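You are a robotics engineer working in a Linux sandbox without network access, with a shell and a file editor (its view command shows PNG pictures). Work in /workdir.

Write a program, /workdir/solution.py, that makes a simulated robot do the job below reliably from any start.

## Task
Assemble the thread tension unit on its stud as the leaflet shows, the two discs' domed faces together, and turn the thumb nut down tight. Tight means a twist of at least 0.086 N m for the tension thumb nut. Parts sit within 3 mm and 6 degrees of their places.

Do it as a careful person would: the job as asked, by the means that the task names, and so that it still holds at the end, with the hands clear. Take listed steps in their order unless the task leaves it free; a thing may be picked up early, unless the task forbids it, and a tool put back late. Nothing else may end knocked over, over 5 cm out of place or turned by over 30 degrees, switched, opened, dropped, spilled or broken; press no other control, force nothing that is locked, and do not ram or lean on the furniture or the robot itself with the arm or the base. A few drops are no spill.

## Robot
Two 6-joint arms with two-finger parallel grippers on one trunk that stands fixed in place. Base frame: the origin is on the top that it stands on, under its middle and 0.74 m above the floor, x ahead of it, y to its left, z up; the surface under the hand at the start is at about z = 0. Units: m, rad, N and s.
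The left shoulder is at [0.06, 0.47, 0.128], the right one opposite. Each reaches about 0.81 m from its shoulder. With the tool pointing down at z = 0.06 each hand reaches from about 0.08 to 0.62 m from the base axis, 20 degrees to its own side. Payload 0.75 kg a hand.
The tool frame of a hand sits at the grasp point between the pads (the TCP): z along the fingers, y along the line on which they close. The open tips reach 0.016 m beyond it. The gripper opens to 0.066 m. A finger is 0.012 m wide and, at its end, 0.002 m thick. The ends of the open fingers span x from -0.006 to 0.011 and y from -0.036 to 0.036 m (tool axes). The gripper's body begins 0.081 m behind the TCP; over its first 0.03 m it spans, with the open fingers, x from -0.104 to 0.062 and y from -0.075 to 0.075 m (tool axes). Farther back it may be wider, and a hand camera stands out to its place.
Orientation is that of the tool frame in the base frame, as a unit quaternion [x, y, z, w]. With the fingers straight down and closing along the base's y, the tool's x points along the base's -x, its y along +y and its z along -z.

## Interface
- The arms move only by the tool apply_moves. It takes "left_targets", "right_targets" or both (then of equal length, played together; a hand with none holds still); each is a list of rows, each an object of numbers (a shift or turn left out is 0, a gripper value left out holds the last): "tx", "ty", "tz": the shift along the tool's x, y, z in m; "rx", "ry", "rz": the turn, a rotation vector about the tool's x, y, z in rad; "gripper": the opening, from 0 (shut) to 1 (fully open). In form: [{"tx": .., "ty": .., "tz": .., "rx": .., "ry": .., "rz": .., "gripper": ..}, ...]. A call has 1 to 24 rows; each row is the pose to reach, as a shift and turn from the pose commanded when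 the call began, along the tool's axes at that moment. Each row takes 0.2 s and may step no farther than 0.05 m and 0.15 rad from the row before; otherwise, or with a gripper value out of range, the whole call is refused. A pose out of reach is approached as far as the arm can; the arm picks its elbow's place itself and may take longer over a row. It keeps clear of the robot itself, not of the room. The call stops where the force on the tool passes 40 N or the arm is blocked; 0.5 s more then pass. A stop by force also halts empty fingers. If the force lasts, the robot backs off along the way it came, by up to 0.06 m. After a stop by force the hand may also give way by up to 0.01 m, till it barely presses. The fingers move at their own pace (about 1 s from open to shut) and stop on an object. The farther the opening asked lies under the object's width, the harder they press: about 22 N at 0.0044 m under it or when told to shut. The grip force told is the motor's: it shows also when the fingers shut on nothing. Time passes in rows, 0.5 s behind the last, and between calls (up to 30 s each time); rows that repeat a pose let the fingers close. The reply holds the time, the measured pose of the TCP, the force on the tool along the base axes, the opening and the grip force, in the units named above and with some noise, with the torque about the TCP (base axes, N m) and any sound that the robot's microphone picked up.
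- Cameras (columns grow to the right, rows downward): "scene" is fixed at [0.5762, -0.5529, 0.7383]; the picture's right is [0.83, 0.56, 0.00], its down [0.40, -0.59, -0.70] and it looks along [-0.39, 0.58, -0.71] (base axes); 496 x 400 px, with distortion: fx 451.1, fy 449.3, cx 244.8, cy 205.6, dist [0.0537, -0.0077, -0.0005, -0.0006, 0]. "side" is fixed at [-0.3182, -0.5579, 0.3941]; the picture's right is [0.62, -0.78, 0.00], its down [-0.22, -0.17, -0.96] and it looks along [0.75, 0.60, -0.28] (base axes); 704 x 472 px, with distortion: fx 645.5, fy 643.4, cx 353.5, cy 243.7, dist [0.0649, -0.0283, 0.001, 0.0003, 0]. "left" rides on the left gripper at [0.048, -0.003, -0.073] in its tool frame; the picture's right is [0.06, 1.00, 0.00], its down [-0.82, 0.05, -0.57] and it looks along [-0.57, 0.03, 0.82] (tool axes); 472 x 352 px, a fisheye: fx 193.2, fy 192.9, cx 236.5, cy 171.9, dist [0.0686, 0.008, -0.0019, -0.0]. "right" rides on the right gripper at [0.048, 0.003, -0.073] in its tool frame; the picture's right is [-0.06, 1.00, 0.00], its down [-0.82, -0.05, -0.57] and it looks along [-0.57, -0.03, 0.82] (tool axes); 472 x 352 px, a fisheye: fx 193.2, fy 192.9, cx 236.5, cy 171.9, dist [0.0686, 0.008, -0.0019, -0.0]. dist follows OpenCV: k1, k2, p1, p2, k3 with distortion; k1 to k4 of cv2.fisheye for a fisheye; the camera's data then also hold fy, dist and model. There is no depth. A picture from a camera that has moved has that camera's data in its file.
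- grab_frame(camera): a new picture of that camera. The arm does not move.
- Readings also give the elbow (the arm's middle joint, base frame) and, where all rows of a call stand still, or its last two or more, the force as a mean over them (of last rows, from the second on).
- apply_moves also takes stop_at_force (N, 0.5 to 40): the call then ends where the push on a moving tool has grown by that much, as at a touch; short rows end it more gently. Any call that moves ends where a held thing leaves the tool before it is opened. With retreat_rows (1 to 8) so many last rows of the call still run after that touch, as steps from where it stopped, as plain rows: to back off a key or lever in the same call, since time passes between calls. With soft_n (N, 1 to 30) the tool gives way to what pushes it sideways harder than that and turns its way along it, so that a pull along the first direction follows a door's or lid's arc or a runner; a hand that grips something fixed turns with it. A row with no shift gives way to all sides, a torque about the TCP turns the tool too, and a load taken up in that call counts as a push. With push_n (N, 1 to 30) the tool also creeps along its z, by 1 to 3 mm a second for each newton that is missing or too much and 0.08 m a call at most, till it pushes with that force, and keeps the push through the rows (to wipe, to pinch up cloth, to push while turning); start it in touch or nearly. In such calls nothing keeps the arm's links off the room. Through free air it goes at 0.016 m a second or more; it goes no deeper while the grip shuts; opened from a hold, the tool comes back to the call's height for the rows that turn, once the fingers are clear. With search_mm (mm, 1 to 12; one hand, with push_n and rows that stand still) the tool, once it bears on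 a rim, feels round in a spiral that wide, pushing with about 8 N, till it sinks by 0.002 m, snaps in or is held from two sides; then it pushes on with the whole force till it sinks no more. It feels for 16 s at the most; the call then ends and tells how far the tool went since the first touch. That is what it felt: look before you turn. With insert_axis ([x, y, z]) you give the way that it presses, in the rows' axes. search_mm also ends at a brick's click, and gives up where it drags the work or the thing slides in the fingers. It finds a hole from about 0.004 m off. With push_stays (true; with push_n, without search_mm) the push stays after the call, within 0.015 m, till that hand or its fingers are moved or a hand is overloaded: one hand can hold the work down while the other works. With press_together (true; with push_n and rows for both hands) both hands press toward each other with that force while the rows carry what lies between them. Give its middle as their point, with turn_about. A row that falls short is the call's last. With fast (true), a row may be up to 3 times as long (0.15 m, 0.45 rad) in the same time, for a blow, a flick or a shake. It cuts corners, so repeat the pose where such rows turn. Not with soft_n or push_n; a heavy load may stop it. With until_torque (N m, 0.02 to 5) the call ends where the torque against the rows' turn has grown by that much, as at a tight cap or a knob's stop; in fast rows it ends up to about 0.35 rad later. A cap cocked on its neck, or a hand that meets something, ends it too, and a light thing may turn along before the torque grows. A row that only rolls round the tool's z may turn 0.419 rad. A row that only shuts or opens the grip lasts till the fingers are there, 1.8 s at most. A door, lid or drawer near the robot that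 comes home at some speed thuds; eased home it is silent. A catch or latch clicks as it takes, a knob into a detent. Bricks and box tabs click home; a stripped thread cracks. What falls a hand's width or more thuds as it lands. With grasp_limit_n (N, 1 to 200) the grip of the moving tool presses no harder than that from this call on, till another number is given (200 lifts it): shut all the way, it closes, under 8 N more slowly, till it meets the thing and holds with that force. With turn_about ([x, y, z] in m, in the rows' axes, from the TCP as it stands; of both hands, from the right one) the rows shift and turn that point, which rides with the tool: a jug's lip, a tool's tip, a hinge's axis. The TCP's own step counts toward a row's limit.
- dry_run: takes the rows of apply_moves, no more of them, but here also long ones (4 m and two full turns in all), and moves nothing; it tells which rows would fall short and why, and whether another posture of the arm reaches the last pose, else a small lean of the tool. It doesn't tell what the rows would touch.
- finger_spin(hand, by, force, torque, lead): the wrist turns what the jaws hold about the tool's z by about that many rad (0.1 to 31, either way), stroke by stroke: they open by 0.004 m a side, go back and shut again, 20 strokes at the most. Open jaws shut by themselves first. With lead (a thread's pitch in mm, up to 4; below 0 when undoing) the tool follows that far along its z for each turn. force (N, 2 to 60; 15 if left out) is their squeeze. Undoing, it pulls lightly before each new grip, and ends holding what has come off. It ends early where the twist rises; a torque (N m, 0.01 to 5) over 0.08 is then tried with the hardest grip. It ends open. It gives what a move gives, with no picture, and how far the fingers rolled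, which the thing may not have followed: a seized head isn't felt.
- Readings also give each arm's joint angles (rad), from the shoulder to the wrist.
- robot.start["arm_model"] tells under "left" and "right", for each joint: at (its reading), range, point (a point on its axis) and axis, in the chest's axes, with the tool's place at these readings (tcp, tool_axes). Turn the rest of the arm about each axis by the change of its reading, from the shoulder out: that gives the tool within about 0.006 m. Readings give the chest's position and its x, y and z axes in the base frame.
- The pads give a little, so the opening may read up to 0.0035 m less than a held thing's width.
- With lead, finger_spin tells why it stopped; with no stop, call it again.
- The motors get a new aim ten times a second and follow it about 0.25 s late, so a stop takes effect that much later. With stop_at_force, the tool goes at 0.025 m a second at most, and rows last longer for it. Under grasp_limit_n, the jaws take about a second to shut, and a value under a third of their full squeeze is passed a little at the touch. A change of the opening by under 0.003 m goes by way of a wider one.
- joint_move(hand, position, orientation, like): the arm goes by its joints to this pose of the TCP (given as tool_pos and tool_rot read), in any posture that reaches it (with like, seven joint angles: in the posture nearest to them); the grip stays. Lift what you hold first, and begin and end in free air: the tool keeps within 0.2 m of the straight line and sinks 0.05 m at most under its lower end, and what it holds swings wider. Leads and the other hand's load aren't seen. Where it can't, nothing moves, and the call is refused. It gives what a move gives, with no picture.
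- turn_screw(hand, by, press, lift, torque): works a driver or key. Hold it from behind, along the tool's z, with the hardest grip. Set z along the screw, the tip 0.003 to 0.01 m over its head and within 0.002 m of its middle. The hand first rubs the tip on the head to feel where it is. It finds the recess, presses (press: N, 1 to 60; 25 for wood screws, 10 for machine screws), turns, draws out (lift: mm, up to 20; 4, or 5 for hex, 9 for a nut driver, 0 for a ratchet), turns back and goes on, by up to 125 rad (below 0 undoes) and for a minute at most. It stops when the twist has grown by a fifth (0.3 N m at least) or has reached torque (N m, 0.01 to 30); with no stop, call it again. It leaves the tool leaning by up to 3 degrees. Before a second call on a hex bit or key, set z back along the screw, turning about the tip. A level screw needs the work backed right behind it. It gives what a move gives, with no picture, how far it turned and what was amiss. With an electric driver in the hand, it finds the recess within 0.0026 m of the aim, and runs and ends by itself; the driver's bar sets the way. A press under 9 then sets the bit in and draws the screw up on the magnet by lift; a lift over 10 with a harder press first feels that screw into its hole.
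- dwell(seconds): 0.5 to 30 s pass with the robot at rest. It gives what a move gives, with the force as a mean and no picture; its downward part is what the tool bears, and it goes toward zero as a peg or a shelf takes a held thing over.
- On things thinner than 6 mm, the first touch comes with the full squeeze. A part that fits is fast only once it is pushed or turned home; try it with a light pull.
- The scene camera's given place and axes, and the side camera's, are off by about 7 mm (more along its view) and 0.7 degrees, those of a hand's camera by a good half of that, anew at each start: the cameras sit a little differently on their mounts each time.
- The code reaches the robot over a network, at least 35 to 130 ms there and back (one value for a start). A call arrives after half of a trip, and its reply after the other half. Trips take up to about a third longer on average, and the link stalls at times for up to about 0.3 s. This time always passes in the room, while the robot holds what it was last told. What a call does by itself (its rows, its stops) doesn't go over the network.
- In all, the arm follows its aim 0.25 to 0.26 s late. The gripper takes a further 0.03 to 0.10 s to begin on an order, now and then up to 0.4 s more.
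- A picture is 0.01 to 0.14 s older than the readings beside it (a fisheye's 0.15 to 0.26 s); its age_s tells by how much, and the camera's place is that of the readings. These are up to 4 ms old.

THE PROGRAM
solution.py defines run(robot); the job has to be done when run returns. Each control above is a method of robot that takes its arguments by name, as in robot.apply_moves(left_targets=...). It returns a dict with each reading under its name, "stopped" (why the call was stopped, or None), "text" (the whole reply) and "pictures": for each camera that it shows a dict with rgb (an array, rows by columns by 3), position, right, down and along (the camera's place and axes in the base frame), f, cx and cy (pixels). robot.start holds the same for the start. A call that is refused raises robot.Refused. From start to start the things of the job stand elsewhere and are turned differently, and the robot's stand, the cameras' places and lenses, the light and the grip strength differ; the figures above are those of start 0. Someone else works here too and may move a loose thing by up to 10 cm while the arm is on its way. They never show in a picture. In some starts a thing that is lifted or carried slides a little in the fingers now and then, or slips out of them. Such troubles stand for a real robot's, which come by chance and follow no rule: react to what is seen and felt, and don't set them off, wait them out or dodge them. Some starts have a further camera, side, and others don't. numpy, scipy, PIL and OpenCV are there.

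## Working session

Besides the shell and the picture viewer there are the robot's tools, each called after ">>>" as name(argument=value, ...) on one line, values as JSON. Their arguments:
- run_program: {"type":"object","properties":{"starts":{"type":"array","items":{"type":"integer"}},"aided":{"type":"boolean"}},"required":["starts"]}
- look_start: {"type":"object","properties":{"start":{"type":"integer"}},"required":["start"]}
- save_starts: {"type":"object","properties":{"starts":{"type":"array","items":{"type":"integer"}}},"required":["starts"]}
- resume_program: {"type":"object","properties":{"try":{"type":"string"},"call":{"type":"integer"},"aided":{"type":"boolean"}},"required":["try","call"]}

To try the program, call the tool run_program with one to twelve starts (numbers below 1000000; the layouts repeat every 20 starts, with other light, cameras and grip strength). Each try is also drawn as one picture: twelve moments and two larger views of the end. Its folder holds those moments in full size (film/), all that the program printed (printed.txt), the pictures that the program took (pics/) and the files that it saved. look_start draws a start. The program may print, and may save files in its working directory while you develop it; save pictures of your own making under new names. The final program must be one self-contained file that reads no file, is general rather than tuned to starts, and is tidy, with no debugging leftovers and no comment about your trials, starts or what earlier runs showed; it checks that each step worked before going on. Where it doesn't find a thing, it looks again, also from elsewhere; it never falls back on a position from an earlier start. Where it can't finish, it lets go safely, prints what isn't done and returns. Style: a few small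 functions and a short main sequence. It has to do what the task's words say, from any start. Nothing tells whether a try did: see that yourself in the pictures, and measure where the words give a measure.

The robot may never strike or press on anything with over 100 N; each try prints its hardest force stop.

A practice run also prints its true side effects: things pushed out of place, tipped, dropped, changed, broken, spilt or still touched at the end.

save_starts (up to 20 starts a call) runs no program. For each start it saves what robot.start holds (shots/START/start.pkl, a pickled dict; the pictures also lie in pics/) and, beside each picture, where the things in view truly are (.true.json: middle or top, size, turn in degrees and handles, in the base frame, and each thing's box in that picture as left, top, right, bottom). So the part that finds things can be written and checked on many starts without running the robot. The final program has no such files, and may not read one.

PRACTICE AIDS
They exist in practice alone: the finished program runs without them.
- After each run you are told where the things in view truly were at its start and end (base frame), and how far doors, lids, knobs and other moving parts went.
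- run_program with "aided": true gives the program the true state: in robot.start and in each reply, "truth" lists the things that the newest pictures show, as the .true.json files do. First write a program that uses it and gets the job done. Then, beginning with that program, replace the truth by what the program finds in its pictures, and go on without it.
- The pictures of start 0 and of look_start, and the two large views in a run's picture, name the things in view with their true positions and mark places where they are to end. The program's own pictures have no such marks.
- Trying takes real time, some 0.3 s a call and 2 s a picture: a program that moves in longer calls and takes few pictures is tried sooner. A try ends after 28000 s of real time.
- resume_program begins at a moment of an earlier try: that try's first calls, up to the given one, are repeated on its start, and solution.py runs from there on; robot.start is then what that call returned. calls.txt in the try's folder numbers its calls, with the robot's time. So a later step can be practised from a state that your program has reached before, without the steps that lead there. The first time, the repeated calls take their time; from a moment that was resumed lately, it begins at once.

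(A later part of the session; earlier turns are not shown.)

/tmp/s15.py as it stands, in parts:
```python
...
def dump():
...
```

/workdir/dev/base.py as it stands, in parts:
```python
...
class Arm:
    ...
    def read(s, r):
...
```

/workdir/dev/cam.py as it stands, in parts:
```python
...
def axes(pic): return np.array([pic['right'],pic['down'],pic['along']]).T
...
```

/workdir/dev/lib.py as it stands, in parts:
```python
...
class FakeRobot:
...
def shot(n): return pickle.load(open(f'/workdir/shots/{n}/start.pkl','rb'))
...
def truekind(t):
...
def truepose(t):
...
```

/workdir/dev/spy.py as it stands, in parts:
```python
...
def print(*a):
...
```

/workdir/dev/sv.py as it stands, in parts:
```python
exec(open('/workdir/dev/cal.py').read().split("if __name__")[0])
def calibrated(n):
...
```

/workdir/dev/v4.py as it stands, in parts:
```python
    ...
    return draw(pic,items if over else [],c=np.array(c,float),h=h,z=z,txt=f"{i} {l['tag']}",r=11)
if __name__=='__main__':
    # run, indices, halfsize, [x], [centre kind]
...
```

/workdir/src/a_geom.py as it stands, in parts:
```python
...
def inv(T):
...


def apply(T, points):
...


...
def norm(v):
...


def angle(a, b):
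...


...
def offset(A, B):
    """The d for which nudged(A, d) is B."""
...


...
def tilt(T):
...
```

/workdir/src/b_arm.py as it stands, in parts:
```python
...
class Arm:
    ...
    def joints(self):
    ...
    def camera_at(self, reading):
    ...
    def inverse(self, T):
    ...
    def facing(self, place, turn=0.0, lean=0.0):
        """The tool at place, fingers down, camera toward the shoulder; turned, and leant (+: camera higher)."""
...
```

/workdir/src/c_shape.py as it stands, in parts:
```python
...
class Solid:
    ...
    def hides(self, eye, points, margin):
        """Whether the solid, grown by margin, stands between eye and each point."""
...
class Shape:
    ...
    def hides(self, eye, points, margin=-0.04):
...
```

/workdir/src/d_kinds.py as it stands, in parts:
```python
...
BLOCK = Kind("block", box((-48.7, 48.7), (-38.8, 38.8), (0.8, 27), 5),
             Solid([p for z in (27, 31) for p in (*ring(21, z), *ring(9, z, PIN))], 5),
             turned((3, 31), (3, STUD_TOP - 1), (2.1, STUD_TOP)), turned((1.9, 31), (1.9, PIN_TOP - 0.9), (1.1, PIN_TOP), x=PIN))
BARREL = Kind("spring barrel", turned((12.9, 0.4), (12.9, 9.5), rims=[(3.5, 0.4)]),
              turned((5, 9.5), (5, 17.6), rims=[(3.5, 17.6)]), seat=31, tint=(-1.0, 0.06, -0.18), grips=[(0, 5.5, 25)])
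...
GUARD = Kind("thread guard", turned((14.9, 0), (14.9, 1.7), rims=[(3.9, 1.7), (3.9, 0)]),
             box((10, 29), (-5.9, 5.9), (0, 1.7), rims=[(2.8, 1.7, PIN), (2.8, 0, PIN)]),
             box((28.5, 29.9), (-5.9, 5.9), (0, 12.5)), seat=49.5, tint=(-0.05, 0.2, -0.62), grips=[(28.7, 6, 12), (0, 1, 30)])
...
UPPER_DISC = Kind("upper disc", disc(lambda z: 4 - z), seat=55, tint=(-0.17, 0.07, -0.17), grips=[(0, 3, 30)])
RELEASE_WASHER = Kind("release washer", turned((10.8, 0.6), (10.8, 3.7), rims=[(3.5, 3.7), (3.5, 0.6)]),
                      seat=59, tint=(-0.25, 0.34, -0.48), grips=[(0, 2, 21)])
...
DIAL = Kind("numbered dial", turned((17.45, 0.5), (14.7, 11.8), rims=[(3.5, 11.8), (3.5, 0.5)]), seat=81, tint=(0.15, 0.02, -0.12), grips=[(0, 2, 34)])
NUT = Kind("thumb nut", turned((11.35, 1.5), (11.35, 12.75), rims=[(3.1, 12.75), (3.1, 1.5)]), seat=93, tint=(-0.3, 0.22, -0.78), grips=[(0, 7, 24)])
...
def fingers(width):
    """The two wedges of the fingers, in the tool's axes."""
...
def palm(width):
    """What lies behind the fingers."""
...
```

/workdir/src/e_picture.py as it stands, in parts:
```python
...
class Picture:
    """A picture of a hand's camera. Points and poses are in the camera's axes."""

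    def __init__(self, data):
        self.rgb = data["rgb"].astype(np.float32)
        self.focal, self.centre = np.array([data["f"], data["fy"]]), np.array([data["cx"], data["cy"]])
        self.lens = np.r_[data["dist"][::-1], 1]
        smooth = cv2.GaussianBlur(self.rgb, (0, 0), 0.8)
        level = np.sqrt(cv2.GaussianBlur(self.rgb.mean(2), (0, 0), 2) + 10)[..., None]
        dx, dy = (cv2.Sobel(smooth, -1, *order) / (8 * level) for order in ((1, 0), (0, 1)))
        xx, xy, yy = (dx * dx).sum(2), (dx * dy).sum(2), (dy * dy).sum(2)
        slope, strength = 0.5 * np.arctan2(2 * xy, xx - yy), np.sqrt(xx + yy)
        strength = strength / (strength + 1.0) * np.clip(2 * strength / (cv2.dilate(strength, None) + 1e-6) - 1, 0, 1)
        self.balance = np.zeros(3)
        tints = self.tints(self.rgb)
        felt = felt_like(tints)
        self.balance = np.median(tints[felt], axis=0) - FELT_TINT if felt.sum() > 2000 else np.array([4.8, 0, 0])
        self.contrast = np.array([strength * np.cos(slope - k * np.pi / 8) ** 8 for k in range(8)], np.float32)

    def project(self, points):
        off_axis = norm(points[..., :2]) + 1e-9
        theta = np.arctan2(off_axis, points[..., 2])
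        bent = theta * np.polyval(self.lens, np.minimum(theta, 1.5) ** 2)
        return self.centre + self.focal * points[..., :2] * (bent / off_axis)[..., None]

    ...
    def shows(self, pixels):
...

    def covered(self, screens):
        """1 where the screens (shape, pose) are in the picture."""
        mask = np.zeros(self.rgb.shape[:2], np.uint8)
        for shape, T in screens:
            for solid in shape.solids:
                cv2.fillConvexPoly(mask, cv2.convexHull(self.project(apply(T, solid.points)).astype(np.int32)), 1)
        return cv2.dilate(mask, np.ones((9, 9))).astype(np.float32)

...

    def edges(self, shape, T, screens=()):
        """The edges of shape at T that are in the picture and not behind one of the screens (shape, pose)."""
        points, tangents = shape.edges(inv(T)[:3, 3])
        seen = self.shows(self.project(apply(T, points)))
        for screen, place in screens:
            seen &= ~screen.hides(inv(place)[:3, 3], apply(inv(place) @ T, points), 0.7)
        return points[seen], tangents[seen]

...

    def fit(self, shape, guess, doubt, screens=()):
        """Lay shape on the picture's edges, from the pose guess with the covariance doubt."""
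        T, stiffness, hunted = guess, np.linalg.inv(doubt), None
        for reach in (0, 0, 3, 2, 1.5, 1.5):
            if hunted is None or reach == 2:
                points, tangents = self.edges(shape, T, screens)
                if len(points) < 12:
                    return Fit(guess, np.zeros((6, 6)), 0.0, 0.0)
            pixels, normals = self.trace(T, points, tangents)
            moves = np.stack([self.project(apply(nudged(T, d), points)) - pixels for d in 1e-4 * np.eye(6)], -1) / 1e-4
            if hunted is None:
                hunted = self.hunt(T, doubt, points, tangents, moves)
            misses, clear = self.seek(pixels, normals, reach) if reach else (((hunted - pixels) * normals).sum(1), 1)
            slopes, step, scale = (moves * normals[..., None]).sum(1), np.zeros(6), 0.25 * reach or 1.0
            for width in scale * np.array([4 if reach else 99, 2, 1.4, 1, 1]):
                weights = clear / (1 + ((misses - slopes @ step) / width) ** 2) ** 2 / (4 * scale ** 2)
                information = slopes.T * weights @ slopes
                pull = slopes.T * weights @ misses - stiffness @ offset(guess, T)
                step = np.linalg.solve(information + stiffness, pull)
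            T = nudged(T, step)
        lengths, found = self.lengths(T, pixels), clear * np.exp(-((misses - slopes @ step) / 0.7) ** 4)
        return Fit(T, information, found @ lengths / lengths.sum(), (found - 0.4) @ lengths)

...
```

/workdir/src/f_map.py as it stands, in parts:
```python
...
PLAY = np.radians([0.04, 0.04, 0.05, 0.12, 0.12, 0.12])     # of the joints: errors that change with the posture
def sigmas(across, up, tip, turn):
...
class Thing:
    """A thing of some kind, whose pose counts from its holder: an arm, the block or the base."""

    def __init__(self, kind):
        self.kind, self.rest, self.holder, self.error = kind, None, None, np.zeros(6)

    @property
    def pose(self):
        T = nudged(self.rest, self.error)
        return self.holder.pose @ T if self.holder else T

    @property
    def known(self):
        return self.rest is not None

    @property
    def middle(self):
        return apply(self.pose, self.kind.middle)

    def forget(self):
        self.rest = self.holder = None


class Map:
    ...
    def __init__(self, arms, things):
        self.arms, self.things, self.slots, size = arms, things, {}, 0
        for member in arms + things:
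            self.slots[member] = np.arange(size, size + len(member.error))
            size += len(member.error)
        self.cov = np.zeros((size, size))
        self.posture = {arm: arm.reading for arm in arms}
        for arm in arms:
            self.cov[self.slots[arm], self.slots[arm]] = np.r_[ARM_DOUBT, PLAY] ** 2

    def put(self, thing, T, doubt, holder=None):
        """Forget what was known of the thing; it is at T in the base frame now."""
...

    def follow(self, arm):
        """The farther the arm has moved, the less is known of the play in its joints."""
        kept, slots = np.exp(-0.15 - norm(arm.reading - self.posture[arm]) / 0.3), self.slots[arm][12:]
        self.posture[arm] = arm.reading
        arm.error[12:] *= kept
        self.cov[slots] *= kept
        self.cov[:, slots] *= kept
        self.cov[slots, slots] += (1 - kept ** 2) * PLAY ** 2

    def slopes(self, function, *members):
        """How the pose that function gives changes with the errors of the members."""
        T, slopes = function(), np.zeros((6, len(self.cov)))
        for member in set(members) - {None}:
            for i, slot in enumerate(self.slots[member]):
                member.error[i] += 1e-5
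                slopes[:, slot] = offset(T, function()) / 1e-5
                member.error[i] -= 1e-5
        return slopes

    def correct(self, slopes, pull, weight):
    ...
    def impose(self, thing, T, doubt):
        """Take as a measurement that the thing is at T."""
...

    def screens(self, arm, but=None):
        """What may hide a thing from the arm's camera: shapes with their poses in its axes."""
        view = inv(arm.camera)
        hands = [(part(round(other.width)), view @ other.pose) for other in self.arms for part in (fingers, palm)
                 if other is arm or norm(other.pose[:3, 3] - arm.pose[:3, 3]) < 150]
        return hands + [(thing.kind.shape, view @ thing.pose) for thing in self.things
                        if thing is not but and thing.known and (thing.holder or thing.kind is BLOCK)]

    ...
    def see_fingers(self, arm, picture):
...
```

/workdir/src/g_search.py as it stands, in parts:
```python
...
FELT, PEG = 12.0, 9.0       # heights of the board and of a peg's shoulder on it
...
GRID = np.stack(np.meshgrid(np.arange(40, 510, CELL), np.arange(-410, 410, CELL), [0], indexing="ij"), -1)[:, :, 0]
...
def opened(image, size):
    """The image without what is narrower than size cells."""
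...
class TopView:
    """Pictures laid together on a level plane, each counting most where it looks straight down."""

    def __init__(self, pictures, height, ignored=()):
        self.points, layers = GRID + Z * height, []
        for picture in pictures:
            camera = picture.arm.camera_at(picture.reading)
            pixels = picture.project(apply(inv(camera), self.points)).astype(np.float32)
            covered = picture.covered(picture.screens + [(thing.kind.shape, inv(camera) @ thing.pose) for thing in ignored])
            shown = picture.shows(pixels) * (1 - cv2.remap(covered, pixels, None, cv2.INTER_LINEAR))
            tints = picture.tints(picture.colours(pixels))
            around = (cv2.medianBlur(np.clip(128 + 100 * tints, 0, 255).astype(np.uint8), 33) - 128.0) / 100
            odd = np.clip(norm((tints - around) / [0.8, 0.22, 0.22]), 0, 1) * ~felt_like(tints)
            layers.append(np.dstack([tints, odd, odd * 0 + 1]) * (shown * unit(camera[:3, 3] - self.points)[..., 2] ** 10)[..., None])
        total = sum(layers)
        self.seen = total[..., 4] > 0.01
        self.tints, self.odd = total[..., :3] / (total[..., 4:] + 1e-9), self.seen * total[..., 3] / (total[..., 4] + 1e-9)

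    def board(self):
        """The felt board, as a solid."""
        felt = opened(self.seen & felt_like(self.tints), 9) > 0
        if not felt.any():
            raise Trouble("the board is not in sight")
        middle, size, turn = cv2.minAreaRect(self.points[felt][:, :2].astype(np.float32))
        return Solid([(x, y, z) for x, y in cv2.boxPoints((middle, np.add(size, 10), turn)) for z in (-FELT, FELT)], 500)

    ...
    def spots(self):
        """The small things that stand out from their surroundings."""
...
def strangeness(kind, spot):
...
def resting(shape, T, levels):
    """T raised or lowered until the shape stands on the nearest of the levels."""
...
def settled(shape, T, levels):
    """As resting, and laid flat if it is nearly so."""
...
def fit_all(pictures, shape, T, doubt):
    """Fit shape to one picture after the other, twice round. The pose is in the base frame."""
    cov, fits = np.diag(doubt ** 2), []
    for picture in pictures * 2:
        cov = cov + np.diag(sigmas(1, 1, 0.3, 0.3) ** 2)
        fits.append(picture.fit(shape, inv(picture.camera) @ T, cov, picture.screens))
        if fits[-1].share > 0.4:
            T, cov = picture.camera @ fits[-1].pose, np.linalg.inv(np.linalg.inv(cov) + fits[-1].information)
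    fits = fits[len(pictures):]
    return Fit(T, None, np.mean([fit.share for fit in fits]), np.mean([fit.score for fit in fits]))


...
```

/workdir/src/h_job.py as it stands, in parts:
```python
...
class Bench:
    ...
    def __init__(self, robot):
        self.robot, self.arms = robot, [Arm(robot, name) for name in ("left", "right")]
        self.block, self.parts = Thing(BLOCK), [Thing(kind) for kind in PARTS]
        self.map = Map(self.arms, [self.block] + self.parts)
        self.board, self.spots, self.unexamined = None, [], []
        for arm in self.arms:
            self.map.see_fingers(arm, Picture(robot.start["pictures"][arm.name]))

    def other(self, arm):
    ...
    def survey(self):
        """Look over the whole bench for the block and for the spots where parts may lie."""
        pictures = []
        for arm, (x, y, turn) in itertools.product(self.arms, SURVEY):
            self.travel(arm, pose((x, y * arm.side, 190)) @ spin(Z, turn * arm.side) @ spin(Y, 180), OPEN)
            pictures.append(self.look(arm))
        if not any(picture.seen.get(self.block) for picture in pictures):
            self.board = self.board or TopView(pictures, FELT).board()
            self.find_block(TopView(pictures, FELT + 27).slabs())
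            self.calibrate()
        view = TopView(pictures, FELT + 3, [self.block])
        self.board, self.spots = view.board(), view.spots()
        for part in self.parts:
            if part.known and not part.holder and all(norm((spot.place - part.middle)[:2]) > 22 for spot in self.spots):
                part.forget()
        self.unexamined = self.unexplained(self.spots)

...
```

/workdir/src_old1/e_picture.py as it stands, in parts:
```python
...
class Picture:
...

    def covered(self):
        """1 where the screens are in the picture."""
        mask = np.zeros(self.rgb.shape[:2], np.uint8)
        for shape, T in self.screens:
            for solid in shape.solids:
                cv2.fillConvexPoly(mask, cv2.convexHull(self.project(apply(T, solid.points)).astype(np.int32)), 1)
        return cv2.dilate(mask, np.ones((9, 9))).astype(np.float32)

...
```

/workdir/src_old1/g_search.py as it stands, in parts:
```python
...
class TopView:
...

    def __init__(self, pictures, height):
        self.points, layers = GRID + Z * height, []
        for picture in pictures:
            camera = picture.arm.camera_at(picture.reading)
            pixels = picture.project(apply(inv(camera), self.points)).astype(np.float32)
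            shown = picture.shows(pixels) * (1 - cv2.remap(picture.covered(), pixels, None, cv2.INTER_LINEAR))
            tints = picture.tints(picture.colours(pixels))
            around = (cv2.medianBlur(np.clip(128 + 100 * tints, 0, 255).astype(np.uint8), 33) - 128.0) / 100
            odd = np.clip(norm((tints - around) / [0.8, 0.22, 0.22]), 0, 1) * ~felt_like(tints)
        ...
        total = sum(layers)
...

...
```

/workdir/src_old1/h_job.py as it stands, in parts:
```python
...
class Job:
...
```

```bash
cd /workdir; python3 - <<'E'
import re
def sub(fn,a,b,n=1):
    s=open(fn).read(); assert s.count(a)>=1,(fn,a); open(fn,'w').write(s.replace(a,b) if n==0 else s.replace(a,b,n))
f='src/e_picture.py'
sub(f,'''    def __init__(self, data):
        self.rgb = data["rgb"].astype(np.float32)
''','''    def __init__(self, data, arm):
        self.arm, self.reading, self.rgb = arm, arm.reading, data["rgb"].astype(np.float32)
        self.screens = []       # the shapes, with their poses, that may hide something
''')
sub(f,'''    def project(self, points):''','''    @property
    def camera(self):
        return self.arm.camera_at(self.reading)

    def project(self, points):''')
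sub(f,'''    def covered(self, screens):
        """1 where the screens (shape, pose) are in the picture."""
        mask = np.zeros(self.rgb.shape[:2], np.uint8)
        for shape, T in screens:''','''    def covered(self):
        """1 where the screens are in the picture."""
        mask = np.zeros(self.rgb.shape[:2], np.uint8)
        for shape, T in self.screens:''')
sub(f,'''    def edges(self, shape, T, screens=()):
        """The edges of shape at T that are in the picture and not behind one of the screens (shape, pose)."""''','''    def edges(self, shape, T):
        """The edges of shape at T that are in the picture and not behind one of the screens."""''')
sub(f,'''        for screen, place in screens:
            seen &= ~screen.hides(inv(place)[:3, 3], apply(inv(place) @ T, points), 0.7)''','''        for screen, place in self.screens:
            if screen is not shape:
                seen &= ~screen.hides(inv(place)[:3, 3], apply(inv(place) @ T, points), 0.7)''')
sub(f,'def fit(self, shape, guess, doubt, screens=()):','def fit(self, shape, guess, doubt):')
sub(f,'self.edges(shape, T, screens)','self.edges(shape, T)')
f='src/f_map.py'
s=open(f).read()
a=s.index('    def follow(self'); b=s.index('    def slopes(self')
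s=s[:a]+'''    def follow(self, picture):
        """The farther an arm has moved since its last picture, the less is known of the play in its joints."""
        arm = picture.arm
        kept, slots = np.exp(-0.15 - norm(picture.reading - self.posture[arm]) / 0.3), self.slots[arm][12:]
        self.posture[arm] = picture.reading
        arm.error[12:] *= kept
        self.cov[slots] *= kept
        self.cov[:, slots] *= kept
        self.cov[slots, slots] += (1 - kept ** 2) * PLAY ** 2

'''+s[b:]
a=s.index('    def screens(self')
s=s[:a]+'''    def screens(self, arm):
        """What may hide a thing from the arm's camera: shapes with their poses in its axes."""
        view = inv(arm.camera)
        hands = [(part(round(other.width)), view @ other.pose) for other in self.arms for part in (fingers, palm)
                 if other is arm or norm(other.pose[:3, 3] - arm.pose[:3, 3]) < 150]
        return hands + [(thing.kind.shape, view @ thing.pose) for thing in self.things
                        if thing.known and (thing.holder or thing.kind is BLOCK)]

    def match(self, picture, shape, place, *members):
        """Fit shape, expected at place(), to the picture, and learn from it if it fits."""
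        def view():
            return inv(picture.camera) @ place()
        guess, slopes = view(), self.slopes(view, picture.arm, *members)
        depth = np.r_[inv(guess)[:3, 3], 0, 0, 0]
        flaw = 0.15 / np.abs(shape.corners[:, :2]).max()        # of the shape, as a share of its size
        noise = np.diag([0.01] * 3 + [flaw ** 2] * 3 + (self.slack * sigmas(1, 1, 1, 1)) ** 2) + np.outer(depth, depth) * flaw ** 2
        doubt = slopes @ self.cov @ slopes.T + noise
        fit = picture.fit(shape, guess, doubt)
        pull = np.linalg.solve(doubt, offset(guess, fit.pose))
        if fit.share < 0.42 or pull @ offset(guess, fit.pose) > 30:
            return None
        self.correct(slopes, pull, np.linalg.solve(np.eye(6) + fit.information @ doubt, fit.information))
        return fit

    def see(self, picture, thing):
        return self.match(picture, thing.kind.shape, lambda: thing.pose, thing, thing.holder)
'''
s=s.replace("np.diag([0.01] * 3 + [flaw ** 2] * 3 + (self.slack * sigmas(1, 1, 1, 1)) ** 2)","np.diag(np.repeat([0.1, flaw], 3) ** 2 + (self.slack * sigmas(1, 1, 1, 1)) ** 2)")
s=s.replace('''        self.posture = {arm: arm.reading for arm in arms}
''','''        self.posture = {arm: arm.reading for arm in arms}
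        self.slack = 0.0        # mm and degrees by which a single picture is mistrusted
''')
open(f,'w').write(s)
f='src/g_search.py'
sub(f,'def __init__(self, pictures, height, ignored=()):','def __init__(self, pictures, height):')
sub(f,'camera = picture.arm.camera_at(picture.reading)','camera = picture.camera')
sub(f,'''            covered = picture.covered(picture.screens + [(thing.kind.shape, inv(camera) @ thing.pose) for thing in ignored])
            shown = picture.shows(pixels) * (1 - cv2.remap(covered, pixels, None, cv2.INTER_LINEAR))''','''            shown = picture.shows(pixels) * (1 - cv2.remap(picture.covered(), pixels, None, cv2.INTER_LINEAR))''')
sub(f,'picture.fit(shape, inv(picture.camera) @ T, cov, picture.screens)','picture.fit(shape, inv(picture.camera) @ T, cov)')
sub(f,'for z in (-FELT, FELT)], 500)','for z in (-99, 99)], 500)')
E
cat > dev/cal.py <<'E'
exec(open('/workdir/dev/lib.py').read())
RUNS=['019_start%d'%n for n in (101,103,105,106,110,115,117,118)]+['021_start%d'%n for n in (5,6,11,12)]
def load(run): return pickle.load(open(f'/workdir/runs/{run}/log.pkl','rb'))
def arm_at(J,l):
    for a in J.arms: a.reading=a.inverse(a.facing((250,430*a.side,230)))
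    A=[a for a in J.arms if a.name==l['arm']][0]; A.reading=l['reading']; A.width=l['w']; return A
def pic(J,l):
    A=arm_at(J,l); p=Picture(l['pic'],A); p.screens=J.map.screens(A); return p
def truths(l): return {truekind(t):t for t in l['truth'] if truekind(t)}
def newjob(run):
    import os; n=int(run.split('start')[1]); fn=f'/workdir/runs/{run}/start.pkl'
    return Job(FakeRobot(pickle.load(open(fn,'rb')) if os.path.exists(fn) else shot(n)))
def judge(J,log):
    E={'left':[],'right':[]}
    for l in log:
        if not l['tag'].startswith(('id','exam')): continue
        p=pic(J,l); A=p.arm; A.error[12:]=0
        for k,t in truths(l).items():
            T=truepose(t)
            if norm(T[:3,3]-A.camera[:3,3])<150 and t['tilt'] in (0,180) and k in(BARREL,NUT,DIAL,RELEASE_WASHER,GUARD,UPPER_DISC):
                f=p.fit(k.shape,inv(A.camera)@T,np.diag(sigmas(7,5,2,2)**2))
                if f.share>.65: U=A.camera@f.pose; E[A.name].append(np.r_[U[:3,3]-T[:3,3],angle(U[:3,2],T[:3,2])])
    return {k:np.median(v,0).round(1) for k,v in E.items() if v}
E
cat > dev/c1.py <<'E'
exec(open('/workdir/dev/cal.py').read())
def learn(J,p):
    J.map.follow(p)
    f=J.map.see(p,J.block) if norm(J.block.middle-p.camera[:3,3])<400 else None
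    return f.share if f else 0
for run in RUNS[int(sys.argv[1])::2]:
    log=load(run); k=max(i for i,l in enumerate(log[:30]) if 'calibrate' in l['tag'])
    cal=[l for l in log if 'calibrate' in l['tag']]; sv=[l for l in log[:k+9] if l['tag'].startswith('survey')]; t=truths(cal[0])[BLOCK]
    for slacks in ((0,),(3,1,0),(3,1.5,.7,0)):
        J=newjob(run); t0=time.time()
        B=cal[0]['things']['block'][0] if 'things' in cal[0] else truepose(t)
        J.map.put(J.block,B,sigmas(15,15,5,5)); P=[pic(J,l) for l in cal+sv]; tl=[]
        for J.map.slack in slacks:
            sh=np.array([learn(J,p) for p in (P if J.map.slack<3 else P[:len(cal)])]); tl.append(tilt(J.block.pose))
            if J.map.slack in(1,1.5) or len(slacks)==1:
                if tilt(J.block.pose)<5.5: J.map.impose(J.block,settled(BLOCK.shape,J.block.pose,[truepose(t)[2,3]]),sigmas(999,.1,.1,999))
                else: J.map.impose(J.block,resting(BLOCK.shape,J.block.pose,[0]),sigmas(999,1,99,999))
        dt=time.time()-t0
        print(run[4:],len(slacks),f'{dt:.0f}s tilt',np.round(tl,1),t['tilt'],(J.block.pose[:3,3]-truepose(t)[:3,3]).round(),(100*sh[:len(cal)]).astype(int),(sh[len(cal):]>0).sum(),judge(J,log),flush=True)
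E
python3 - <<'E'
def sub(fn,a,b,n=1):
    s=open(fn).read(); assert s.count(a)>=1,(fn,a); open(fn,'w').write(s.replace(a,b) if n==0 else s.replace(a,b,n))
sub('/workdir/src/h_job.py','''            self.map.see_fingers(arm, Picture(robot.start["pictures"][arm.name]))''','''            picture = Picture(robot.start["pictures"][arm.name], arm)
            picture.screens = [(palm(round(arm.width)), inv(arm.camera) @ arm.pose)]
            self.map.match(picture, fingers(round(arm.width, 1)), lambda: arm.pose)''')
E
export OMP_NUM_THREADS=1; (python3 dev/c1.py 0 > /tmp/a 2>&1 & python3 dev/c1.py 1 > /tmp/b 2>&1; wait); cat /tmp/a /tmp/b | sed 's/array//g; s/  */ /g'
```

```text
start101 1 6s tilt [0.6] 0 [-0. -1. 0.] [93 86 88 86 79 92 81 81 80 90] 10 {'left': ([-1.9, -2.1, -0.7, 0.5]), 'right': ([ 0.1, -2. , -0.1, 0.4])}
start101 3 10s tilt [1.6 0.8 0.2] 0 [-0. -2. 0.] [90 85 85 85 76 92 81 82 76 89] 10 {'left': ([-1.1, -3. , -0.3, 0.5]), 'right': ([ 0.1, -2.2, 0.3, 0.3])}
start101 4 10s tilt [1.6 0.8 0.1 0.2] 0 [-0. -2. 0.] [90 85 84 86 76 92 81 82 76 89] 10 {'left': ([-1.1, -2.9, -0.3, 0.5]), 'right': ([ 0.2, -2.1, 0.5, 0.3])}
start105 1 5s tilt [1.5] 0 [-17. 9. -0.] [81 74 83 76 61 76 55 67 56 73] 4 {'left': ([-13.8, 5.4, 1.4, 1.1]), 'right': ([-10.7, 7.4, -1.1, 0.4])}
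start105 3 8s tilt [1.1 0.1 0.1] 0 [-2. -0. -0.] [81 79 81 77 65 72 78 82 84 80] 7 {'left': ([-0.4, -1.4, -0.2, 0.3]), 'right': ([-0.4, 1.3, -0.3, 0.6])}
start105 4 9s tilt [1.1 0.1 0. 0.1] 0 [-3. -0. -0.] [80 79 81 77 64 72 78 82 84 78] 7 {'left': ([-0.4, -1.3, -0.1, 0.3]), 'right': ([-0.4, 1.5, -0.4, 0.5])}
start110 1 5s tilt [0.6] 0 [-4. 1. -0.] [90 84 87 78 92 68 50 75 76 69] 10 {'left': ([-3.6, -0.1, -1.7, 0.6]), 'right': ([-3.9, 2.3, -1.9, 0.3])}
start110 3 7s tilt [1. 0.5 0.2] 0 [-6. 1. -0.] [84 85 84 77 92 69 57 76 74 69] 10 {'left': ([-4.2, -0.6, -2. , 0.6]), 'right': ([-4.9, 2.5, -1.8, 0.3])}
start110 4 8s tilt [1. 0.7 0.1 0.2] 0 [-6. 1. -0.] [82 85 83 76 92 70 60 76 73 67] 10 {'left': ([-4.6, -0.9, -2. , 0.6]), 'right': ([-5.3, 3. , -1.8, 0.3])}
start117 1 4s tilt [0.3] 0 [ 1. -0. 0.] [90 75 79 77 87 81 93 85 89 77] 9 {'left': ([ 1. , 1. , -0.3, 0.4]), 'right': ([ 0.7, -1. , -0.2, 0.6])}
start117 3 6s tilt [1.8 0.4 0. ] 0 [-1. 0. 0.] [83 80 79 79 84 68 88 84 90 71] 9 {'left': ([-0. , -0.3, 0.8, 0.2]), 'right': ([-0.5, 0.6, -0. , 0.6])}
start117 4 8s tilt [1.8 0.8 0. 0. ] 0 [-2. 0. 0.] [82 80 79 79 84 69 86 83 89 73] 9 {'left': ([-0.1, -0.6, 1. , 0.2]), 'right': ([-0.7, 0.4, 0.1, 0.6])}
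start5 1 3s tilt [8.5] 0 [ 4. 4. -3.] [72 0 0 42 62] 4 {}
start5 3 4s tilt [4.1 0.7 0. ] 0 [-4. 2. -0.] [64 74 75 79 69] 6 {}
start5 4 4s tilt [4.1 0.8 0. 0. ] 0 [-4. 1. -0.] [66 76 76 80 70] 6 {}
start11 1 3s tilt [0.3] 0 [-1. -6. -0.] [95 79 84 86 94 81 79 82 84 82] 6 {'left': ([ 12.5, -11.6, 0.5, 0.4])}
start11 3 5s tilt [1.3 0.5 0.1] 0 [-1. -6. -0.] [95 79 84 84 95 80 75 80 83 81] 6 {'left': ([ 11.9, -11.1, 0.6, 0.3])}
start11 4 6s tilt [1.3 0.4 0. 0.1] 0 [-1. -6. -0.] [95 79 84 84 95 81 75 80 83 81] 6 {'left': ([ 12.1, -11.2, 0.6, 0.4])}
start103 1 6s tilt [0.5] 0 [-4. -1. -0.] [88 78 91 83 80 74 87 80 80 89] 9 {'left': ([-3.9, -2.3, -0.4, 0.3]), 'right': ([-3. , -0.2, -1.6, 0.4])}
start103 3 10s tilt [0.7 0.4 0.1] 0 [-5. -1. 0.] [83 83 91 82 79 70 87 83 79 86] 9 {'left': ([-4.5, -2.7, -0.1, 0.2]), 'right': ([-4.1, -0.6, -1.6, 0.3])}
start103 4 11s tilt [0.7 0.4 0.1 0.1] 0 [-6. -1. 0.] [82 83 91 82 79 70 87 83 79 86] 9 {'left': ([-4.8, -2.7, -0.1, 0.3]), 'right': ([-4.3, -0.8, -1.7, 0.3])}
start106 1 5s tilt [0.4] 0 [-14. -4. -0.] [74 69 48 71 68 77 69 63 75 68] 6 {'left': ([-10.9, -5.4, 1.6, 0.4]), 'right': ([-11. , -4.8, 2.6, 0.3])}
start106 3 10s tilt [0.5 0.2 0. ] 0 [-6. -0. -0.] [67 79 81 80 69 66 74 67 81 72] 6 {'left': ([-5.5, -3.1, 0.1, 0.6]), 'right': ([-3.7, -0. , 0.7, 0.5])}
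start106 4 9s tilt [0.5 0.2 0. 0.1] 0 [-6. -0. -0.] [64 80 81 81 72 66 75 68 82 72] 6 {'left': ([-5.5, -3.2, -0. , 0.6]), 'right': ([-3.6, -0.3, 0.5, 0.5])}
start115 1 4s tilt [2.] 0 [-20. -18. -0.] [69 54 45 48 55 91 89 78 84 75] 5 {'left': ([-10.9, -14.2, 0.3, 0.8]), 'right': ([ -5.1, -15.4, 3.4, 0.6])}
start115 3 6s tilt [1.9 0.4 0.1] 0 [-5. -2. 0.] [89 74 77 81 77 86 85 83 85 78] 6 {'left': ([-4.3, -2.3, -1.1, 0.6]), 'right': ([-5.2, -1.3, -1.4, 0.5])}
start115 4 7s tilt [1.9 0.5 0. 0.1] 0 [-5. -2. -0.] [89 73 78 79 76 85 84 82 85 77] 6 {'left': ([-4. , -2.3, -0.9, 0.6]), 'right': ([-5.2, -1.3, -1.4, 0.5])}
start118 1 4s tilt [11.3] 12 [9. 1. 0.] [91 88 92 80 90 81 81 74 80 79] 6 {'left': ([ 2.4, -0.6, 0.4, 0.7]), 'right': ([-0.1, 0.8, -1. , 0.3])}
start118 3 7s tilt [10. 11.2 11.3] 12 [8. 0. 0.] [91 89 91 77 90 81 80 76 82 80] 6 {'left': ([ 2.4, -2. , 0.6, 0.6]), 'right': ([-1. , 0.5, -1.3, 0.3])}
start118 4 8s tilt [10. 11.1 11.2 11.3] 12 [8. 0. 0.] [91 89 90 77 90 80 81 76 81 79] 6 {'left': ([ 2.4, -2.3, 0.5, 0.7]), 'right': ([-1.3, 0.5, -1.1, 0.3])}
start6 1 4s tilt [0.5] 0 [-12. -7. -0.] [69 69 52 73 66 81 83 81 88 78] 6 {'left': ([-9.5, -6.6, -1.1, 0.4]), 'right': ([-9.3, -7.3, 1.9, 0.4])}
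start6 3 5s tilt [0.7 0.4 0. ] 0 [-5. -1. -0.] [67 80 75 79 65 76 82 83 88 76] 6 {'left': ([-5.7, -1.9, -0.9, 0.3]), 'right': ([-3.6, -0.4, 0.2, 0.4])}
start6 4 7s tilt [0.7 0.3 0. 0. ] 0 [-6. -0. 0.] [66 80 79 83 69 78 80 82 88 76] 6 {'left': ([-5.7, -1.8, -0.9, 0.3]), 'right': ([-4. , -0.4, -0.2, 0.4])}
start12 1 3s tilt [0.5] 0 [-2. 0. -0.] [96 93 77 87 95 88 78 87 79 93] 9 {'left': ([-1.8, -0.2, -2.2, 0.6])}
start12 3 7s tilt [1.2 0.4 0.1] 0 [-3. 0. -0.] [94 91 84 78 94 87 79 87 80 93] 9 {'left': ([-2.6, -0.7, -2.3, 0.6])}
start12 4 7s tilt [1.2 0.5 0.1 0.1] 0 [-3. 0. -0.] [94 90 84 79 94 86 78 87 79 92] 9 {'left': ([-2.9, -0.7, -2.4, 0.6])}
```

```bash
cd /workdir; cat > dev/c2.py <<'E'
exec(open('/workdir/dev/cal.py').read())
import os
def learn(J,p):
    J.map.follow(p)
    f=J.map.see(p,J.block) if norm(J.block.middle-p.camera[:3,3])<400 else None
    return f.share if f else 0
def calibrated(run):
    fn=f'/tmp/cal{run}.pkl'; J=newjob(run); log=load(run); k=max(i for i,l in enumerate(log[:30]) if 'calibrate' in l['tag'])
    cal=[l for l in log if 'calibrate' in l['tag']]; sv=[l for l in log[:k+9] if l['tag'].startswith('survey')]; t=truths(cal[0])[BLOCK]
    if not os.path.exists(fn):
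        B=cal[0]['things']['block'][0] if 'things' in cal[0] else truepose(t)
        J.map.put(J.block,B,sigmas(15,15,5,5)); P=[pic(J,l) for l in cal+sv]
        for J.map.slack in (3,1,0):
            for p in (P if J.map.slack<3 else P[:len(cal)]): learn(J,p)
            if J.map.slack==1:
                if tilt(J.block.pose)<5.5: J.map.impose(J.block,settled(BLOCK.shape,J.block.pose,[truepose(t)[2,3]]),sigmas(999,.1,.1,999))
                else: J.map.impose(J.block,resting(BLOCK.shape,J.block.pose,[0]),sigmas(999,1,99,999))
        pickle.dump(([a.error for a in J.arms],J.block.pose,J.map.cov),open(fn,'wb'))
    e,B,cov=pickle.load(open(fn,'rb')); J.map.put(J.block,B,sigmas(1,1,1,1)); J.map.cov=cov
    for a,x in zip(J.arms,e): a.error=x; a.error[12:]=0
    return J,log,sv
if __name__=='__main__':
  ims=[]
  for run in RUNS[int(sys.argv[1])::2]:
    J,log,sv=calibrated(run); V=TopView([pic(J,l) for l in sv],15); S=V.spots(); TR={}
    for l in sv: TR.update(truths(l))
    odd=cv2.GaussianBlur(opened(V.odd,5),(0,0),3); o=[]
    for s in S:
        k,d=min(((k,norm(np.array(t['centre'][:2])*1000-s.place[:2])) for k,t in TR.items()),key=lambda a:a[1]); i,j=((s.place[:2]-GRID[0,0,:2])/2).astype(int)
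        o.append(f"{odd[i,j]:.2f}:"+(f"{k.name[:2]}{k.name[-2:]}({strangeness(k,s):.1f})" if d<24 else f"{s.place[:2].astype(int).tolist()}"))
    miss=[k.name for k,t in TR.items() if k is not BLOCK and min(norm(np.array(t['centre'][:2])*1000-s.place[:2]) for s in S)>24]
    print(run,' '.join(sorted(o)),'MISS',miss,flush=True)
    pickle.dump((V.tints,V.odd,V.seen),open(f'/tmp/top{run}.pkl','wb'))
E
export OMP_NUM_THREADS=1; (python3 dev/c2.py 0 > /tmp/a 2>&1 & python3 dev/c2.py 1 > /tmp/b 2>&1; wait); cat /tmp/a /tmp/b | sed 's/, /,/g'
python3 - <<'E'
import pickle,cv2,numpy as np
ims=[]
for r in ['021_start6','021_start11','021_start12','019_start115']:
    t,o,s=pickle.load(open(f'/tmp/top{r}.pkl','rb'))
    g=t[...,0]+4.8; rgb=np.exp(np.dstack([g+t[...,2],g,g+t[...,1]]))
    a=np.clip(rgb,0,255).astype(np.uint8); b=cv2.cvtColor((o*255).astype(np.uint8),cv2.COLOR_GRAY2BGR)
    ims.append(np.hstack([a,b])[::-1])
cv2.imwrite('/workdir/v/a.png',np.vstack([np.hstack(ims[:2]),np.hstack(ims[2:])]))
E
```

```text
019_start101 0.35:[106,370] 0.36:[104,-372] 0.39:[364,392] 0.42:ster(0.6) 0.46:[264,-226] 0.48:[302,392] 0.50:beng(2.1) 0.54:[266,278] 0.72:chng(0.6) 0.89:spel(0.9) 0.89:thrd(1.2) 0.90:reer(0.3) 0.92:thut(0.6) 0.96:losc(0.6) 0.96:upsc(0.3) 0.99:nual(1.0) MISS []
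019_start105 0.50:ster(0.3) 0.52:[264,-226] 0.53:[266,280] 0.71:chng(0.4) 0.81:beng(1.3) 0.90:spel(0.4) 0.91:reer(0.3) 0.92:thut(1.8) 0.94:thrd(0.6) 0.96:losc(0.5) 0.96:upsc(0.3) 0.99:nual(0.4) MISS []
019_start110 0.36:[106,338] 0.37:[182,242] 0.39:[184,276] 0.40:[182,68] 0.41:ster(0.3) 0.44:[138,116] 0.45:[280,280] 0.49:[76,362] 0.51:[260,-224] 0.55:[262,280] 0.59:beng(0.4) 0.71:chng(0.6) 0.89:thut(1.1) 0.90:reer(0.2) 0.90:spel(0.5) 0.96:losc(0.7) 0.96:upsc(0.4) 0.97:thrd(2.6) 0.99:nual(0.2) MISS []
019_start117 0.35:[102,-370] 0.49:[264,-224] 0.51:[264,280] 0.54:ster(0.2) 0.58:beng(1.5) 0.72:chng(0.4) 0.84:thrd(3.5) 0.89:spel(1.4) 0.90:thut(0.9) 0.91:reer(0.2) 0.95:upsc(0.5) 0.96:losc(0.5) 0.99:nual(0.3) MISS []
021_start5 0.41:ster(0.4) 0.47:[262,-222] 0.59:[264,282] 0.71:chng(0.2) 0.83:beng(1.1) 0.90:reer(0.2) 0.90:spel(1.2) 0.92:thut(2.1) 0.93:thrd(0.7) 0.96:losc(0.7) 0.96:upsc(0.5) 0.99:nual(0.3) MISS []
021_start11 0.37:[104,-376] 0.43:[348,386] 0.43:[384,384] 0.45:[192,-170] 0.47:ster(0.3) 0.50:beng(2.0) 0.52:[234,388] 0.53:[190,-282] 0.53:[276,272] 0.55:[298,384] 0.60:[56,-14] 0.73:chng(0.5) 0.80:thrd(2.1) 0.84:[430,386] 0.89:reer(0.5) 0.89:spel(0.3) 0.89:thut(0.9) 0.96:losc(0.5) 0.96:upsc(0.6) 0.99:nual(0.7) MISS []
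019_start103 0.44:[278,280] 0.47:ster(0.2) 0.48:[262,-226] 0.54:[260,278] 0.57:[274,392] 0.66:beng(1.5) 0.72:chng(0.4) 0.89:spel(0.4) 0.90:reer(0.1) 0.93:thut(1.7) 0.94:thrd(2.2) 0.96:losc(0.6) 0.96:upsc(0.4) 0.99:nual(0.4) MISS []
019_start106 0.41:[356,392] 0.50:[262,-228] 0.50:ster(0.2) 0.51:[278,280] 0.52:[274,392] 0.58:[260,278] 0.64:beng(2.1) 0.72:chng(0.5) 0.76:thrd(2.7) 0.90:reer(0.2) 0.91:spel(1.3) 0.92:thut(0.4) 0.96:losc(0.6) 0.96:upsc(0.4) 0.99:nual(0.2) MISS []
019_start115 0.33:[92,366] 0.35:[186,102] 0.44:ster(0.2) 0.46:[280,280] 0.48:[258,-226] 0.51:[262,280] 0.63:beng(2.1) 0.64:thrd(1.2) 0.71:chng(0.4) 0.88:spel(0.7) 0.89:reer(0.2) 0.89:thut(0.6) 0.94:upsc(0.8) 0.96:losc(0.4) 0.99:nual(0.4) MISS []
019_start118 0.35:[100,-370] 0.43:[188,-270] 0.48:[288,278] 0.49:[262,-226] 0.54:ster(0.4) 0.56:[270,278] 0.64:[188,-136] 0.71:chng(0.5) 0.75:beng(1.4) 0.89:thrd(2.6) 0.89:thut(0.7) 0.90:reer(0.1) 0.90:spel(1.0) 0.96:losc(0.6) 0.96:upsc(0.5) 0.99:nual(0.3) MISS []
021_start6 0.34:[100,370] 0.42:[278,278] 0.50:[262,-228] 0.52:[278,392] 0.53:[260,278] 0.53:ster(0.4) 0.61:beng(2.4) 0.72:chng(0.6) 0.72:thrd(2.2) 0.90:reer(0.1) 0.91:spel(1.1) 0.91:thut(0.7) 0.95:upsc(0.4) 0.96:losc(0.6) 0.99:nual(0.2) MISS []
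021_start12 0.34:[106,-372] 0.44:[282,280] 0.44:beng(2.5) 0.46:[266,-224] 0.50:ster(0.1) 0.52:[264,280] 0.71:chng(0.5) 0.83:spel(0.6) 0.87:thut(1.1) 0.89:reer(0.6) 0.94:thrd(1.7) 0.95:upsc(0.6) 0.96:losc(0.6) 0.99:nual(0.8) MISS []
```

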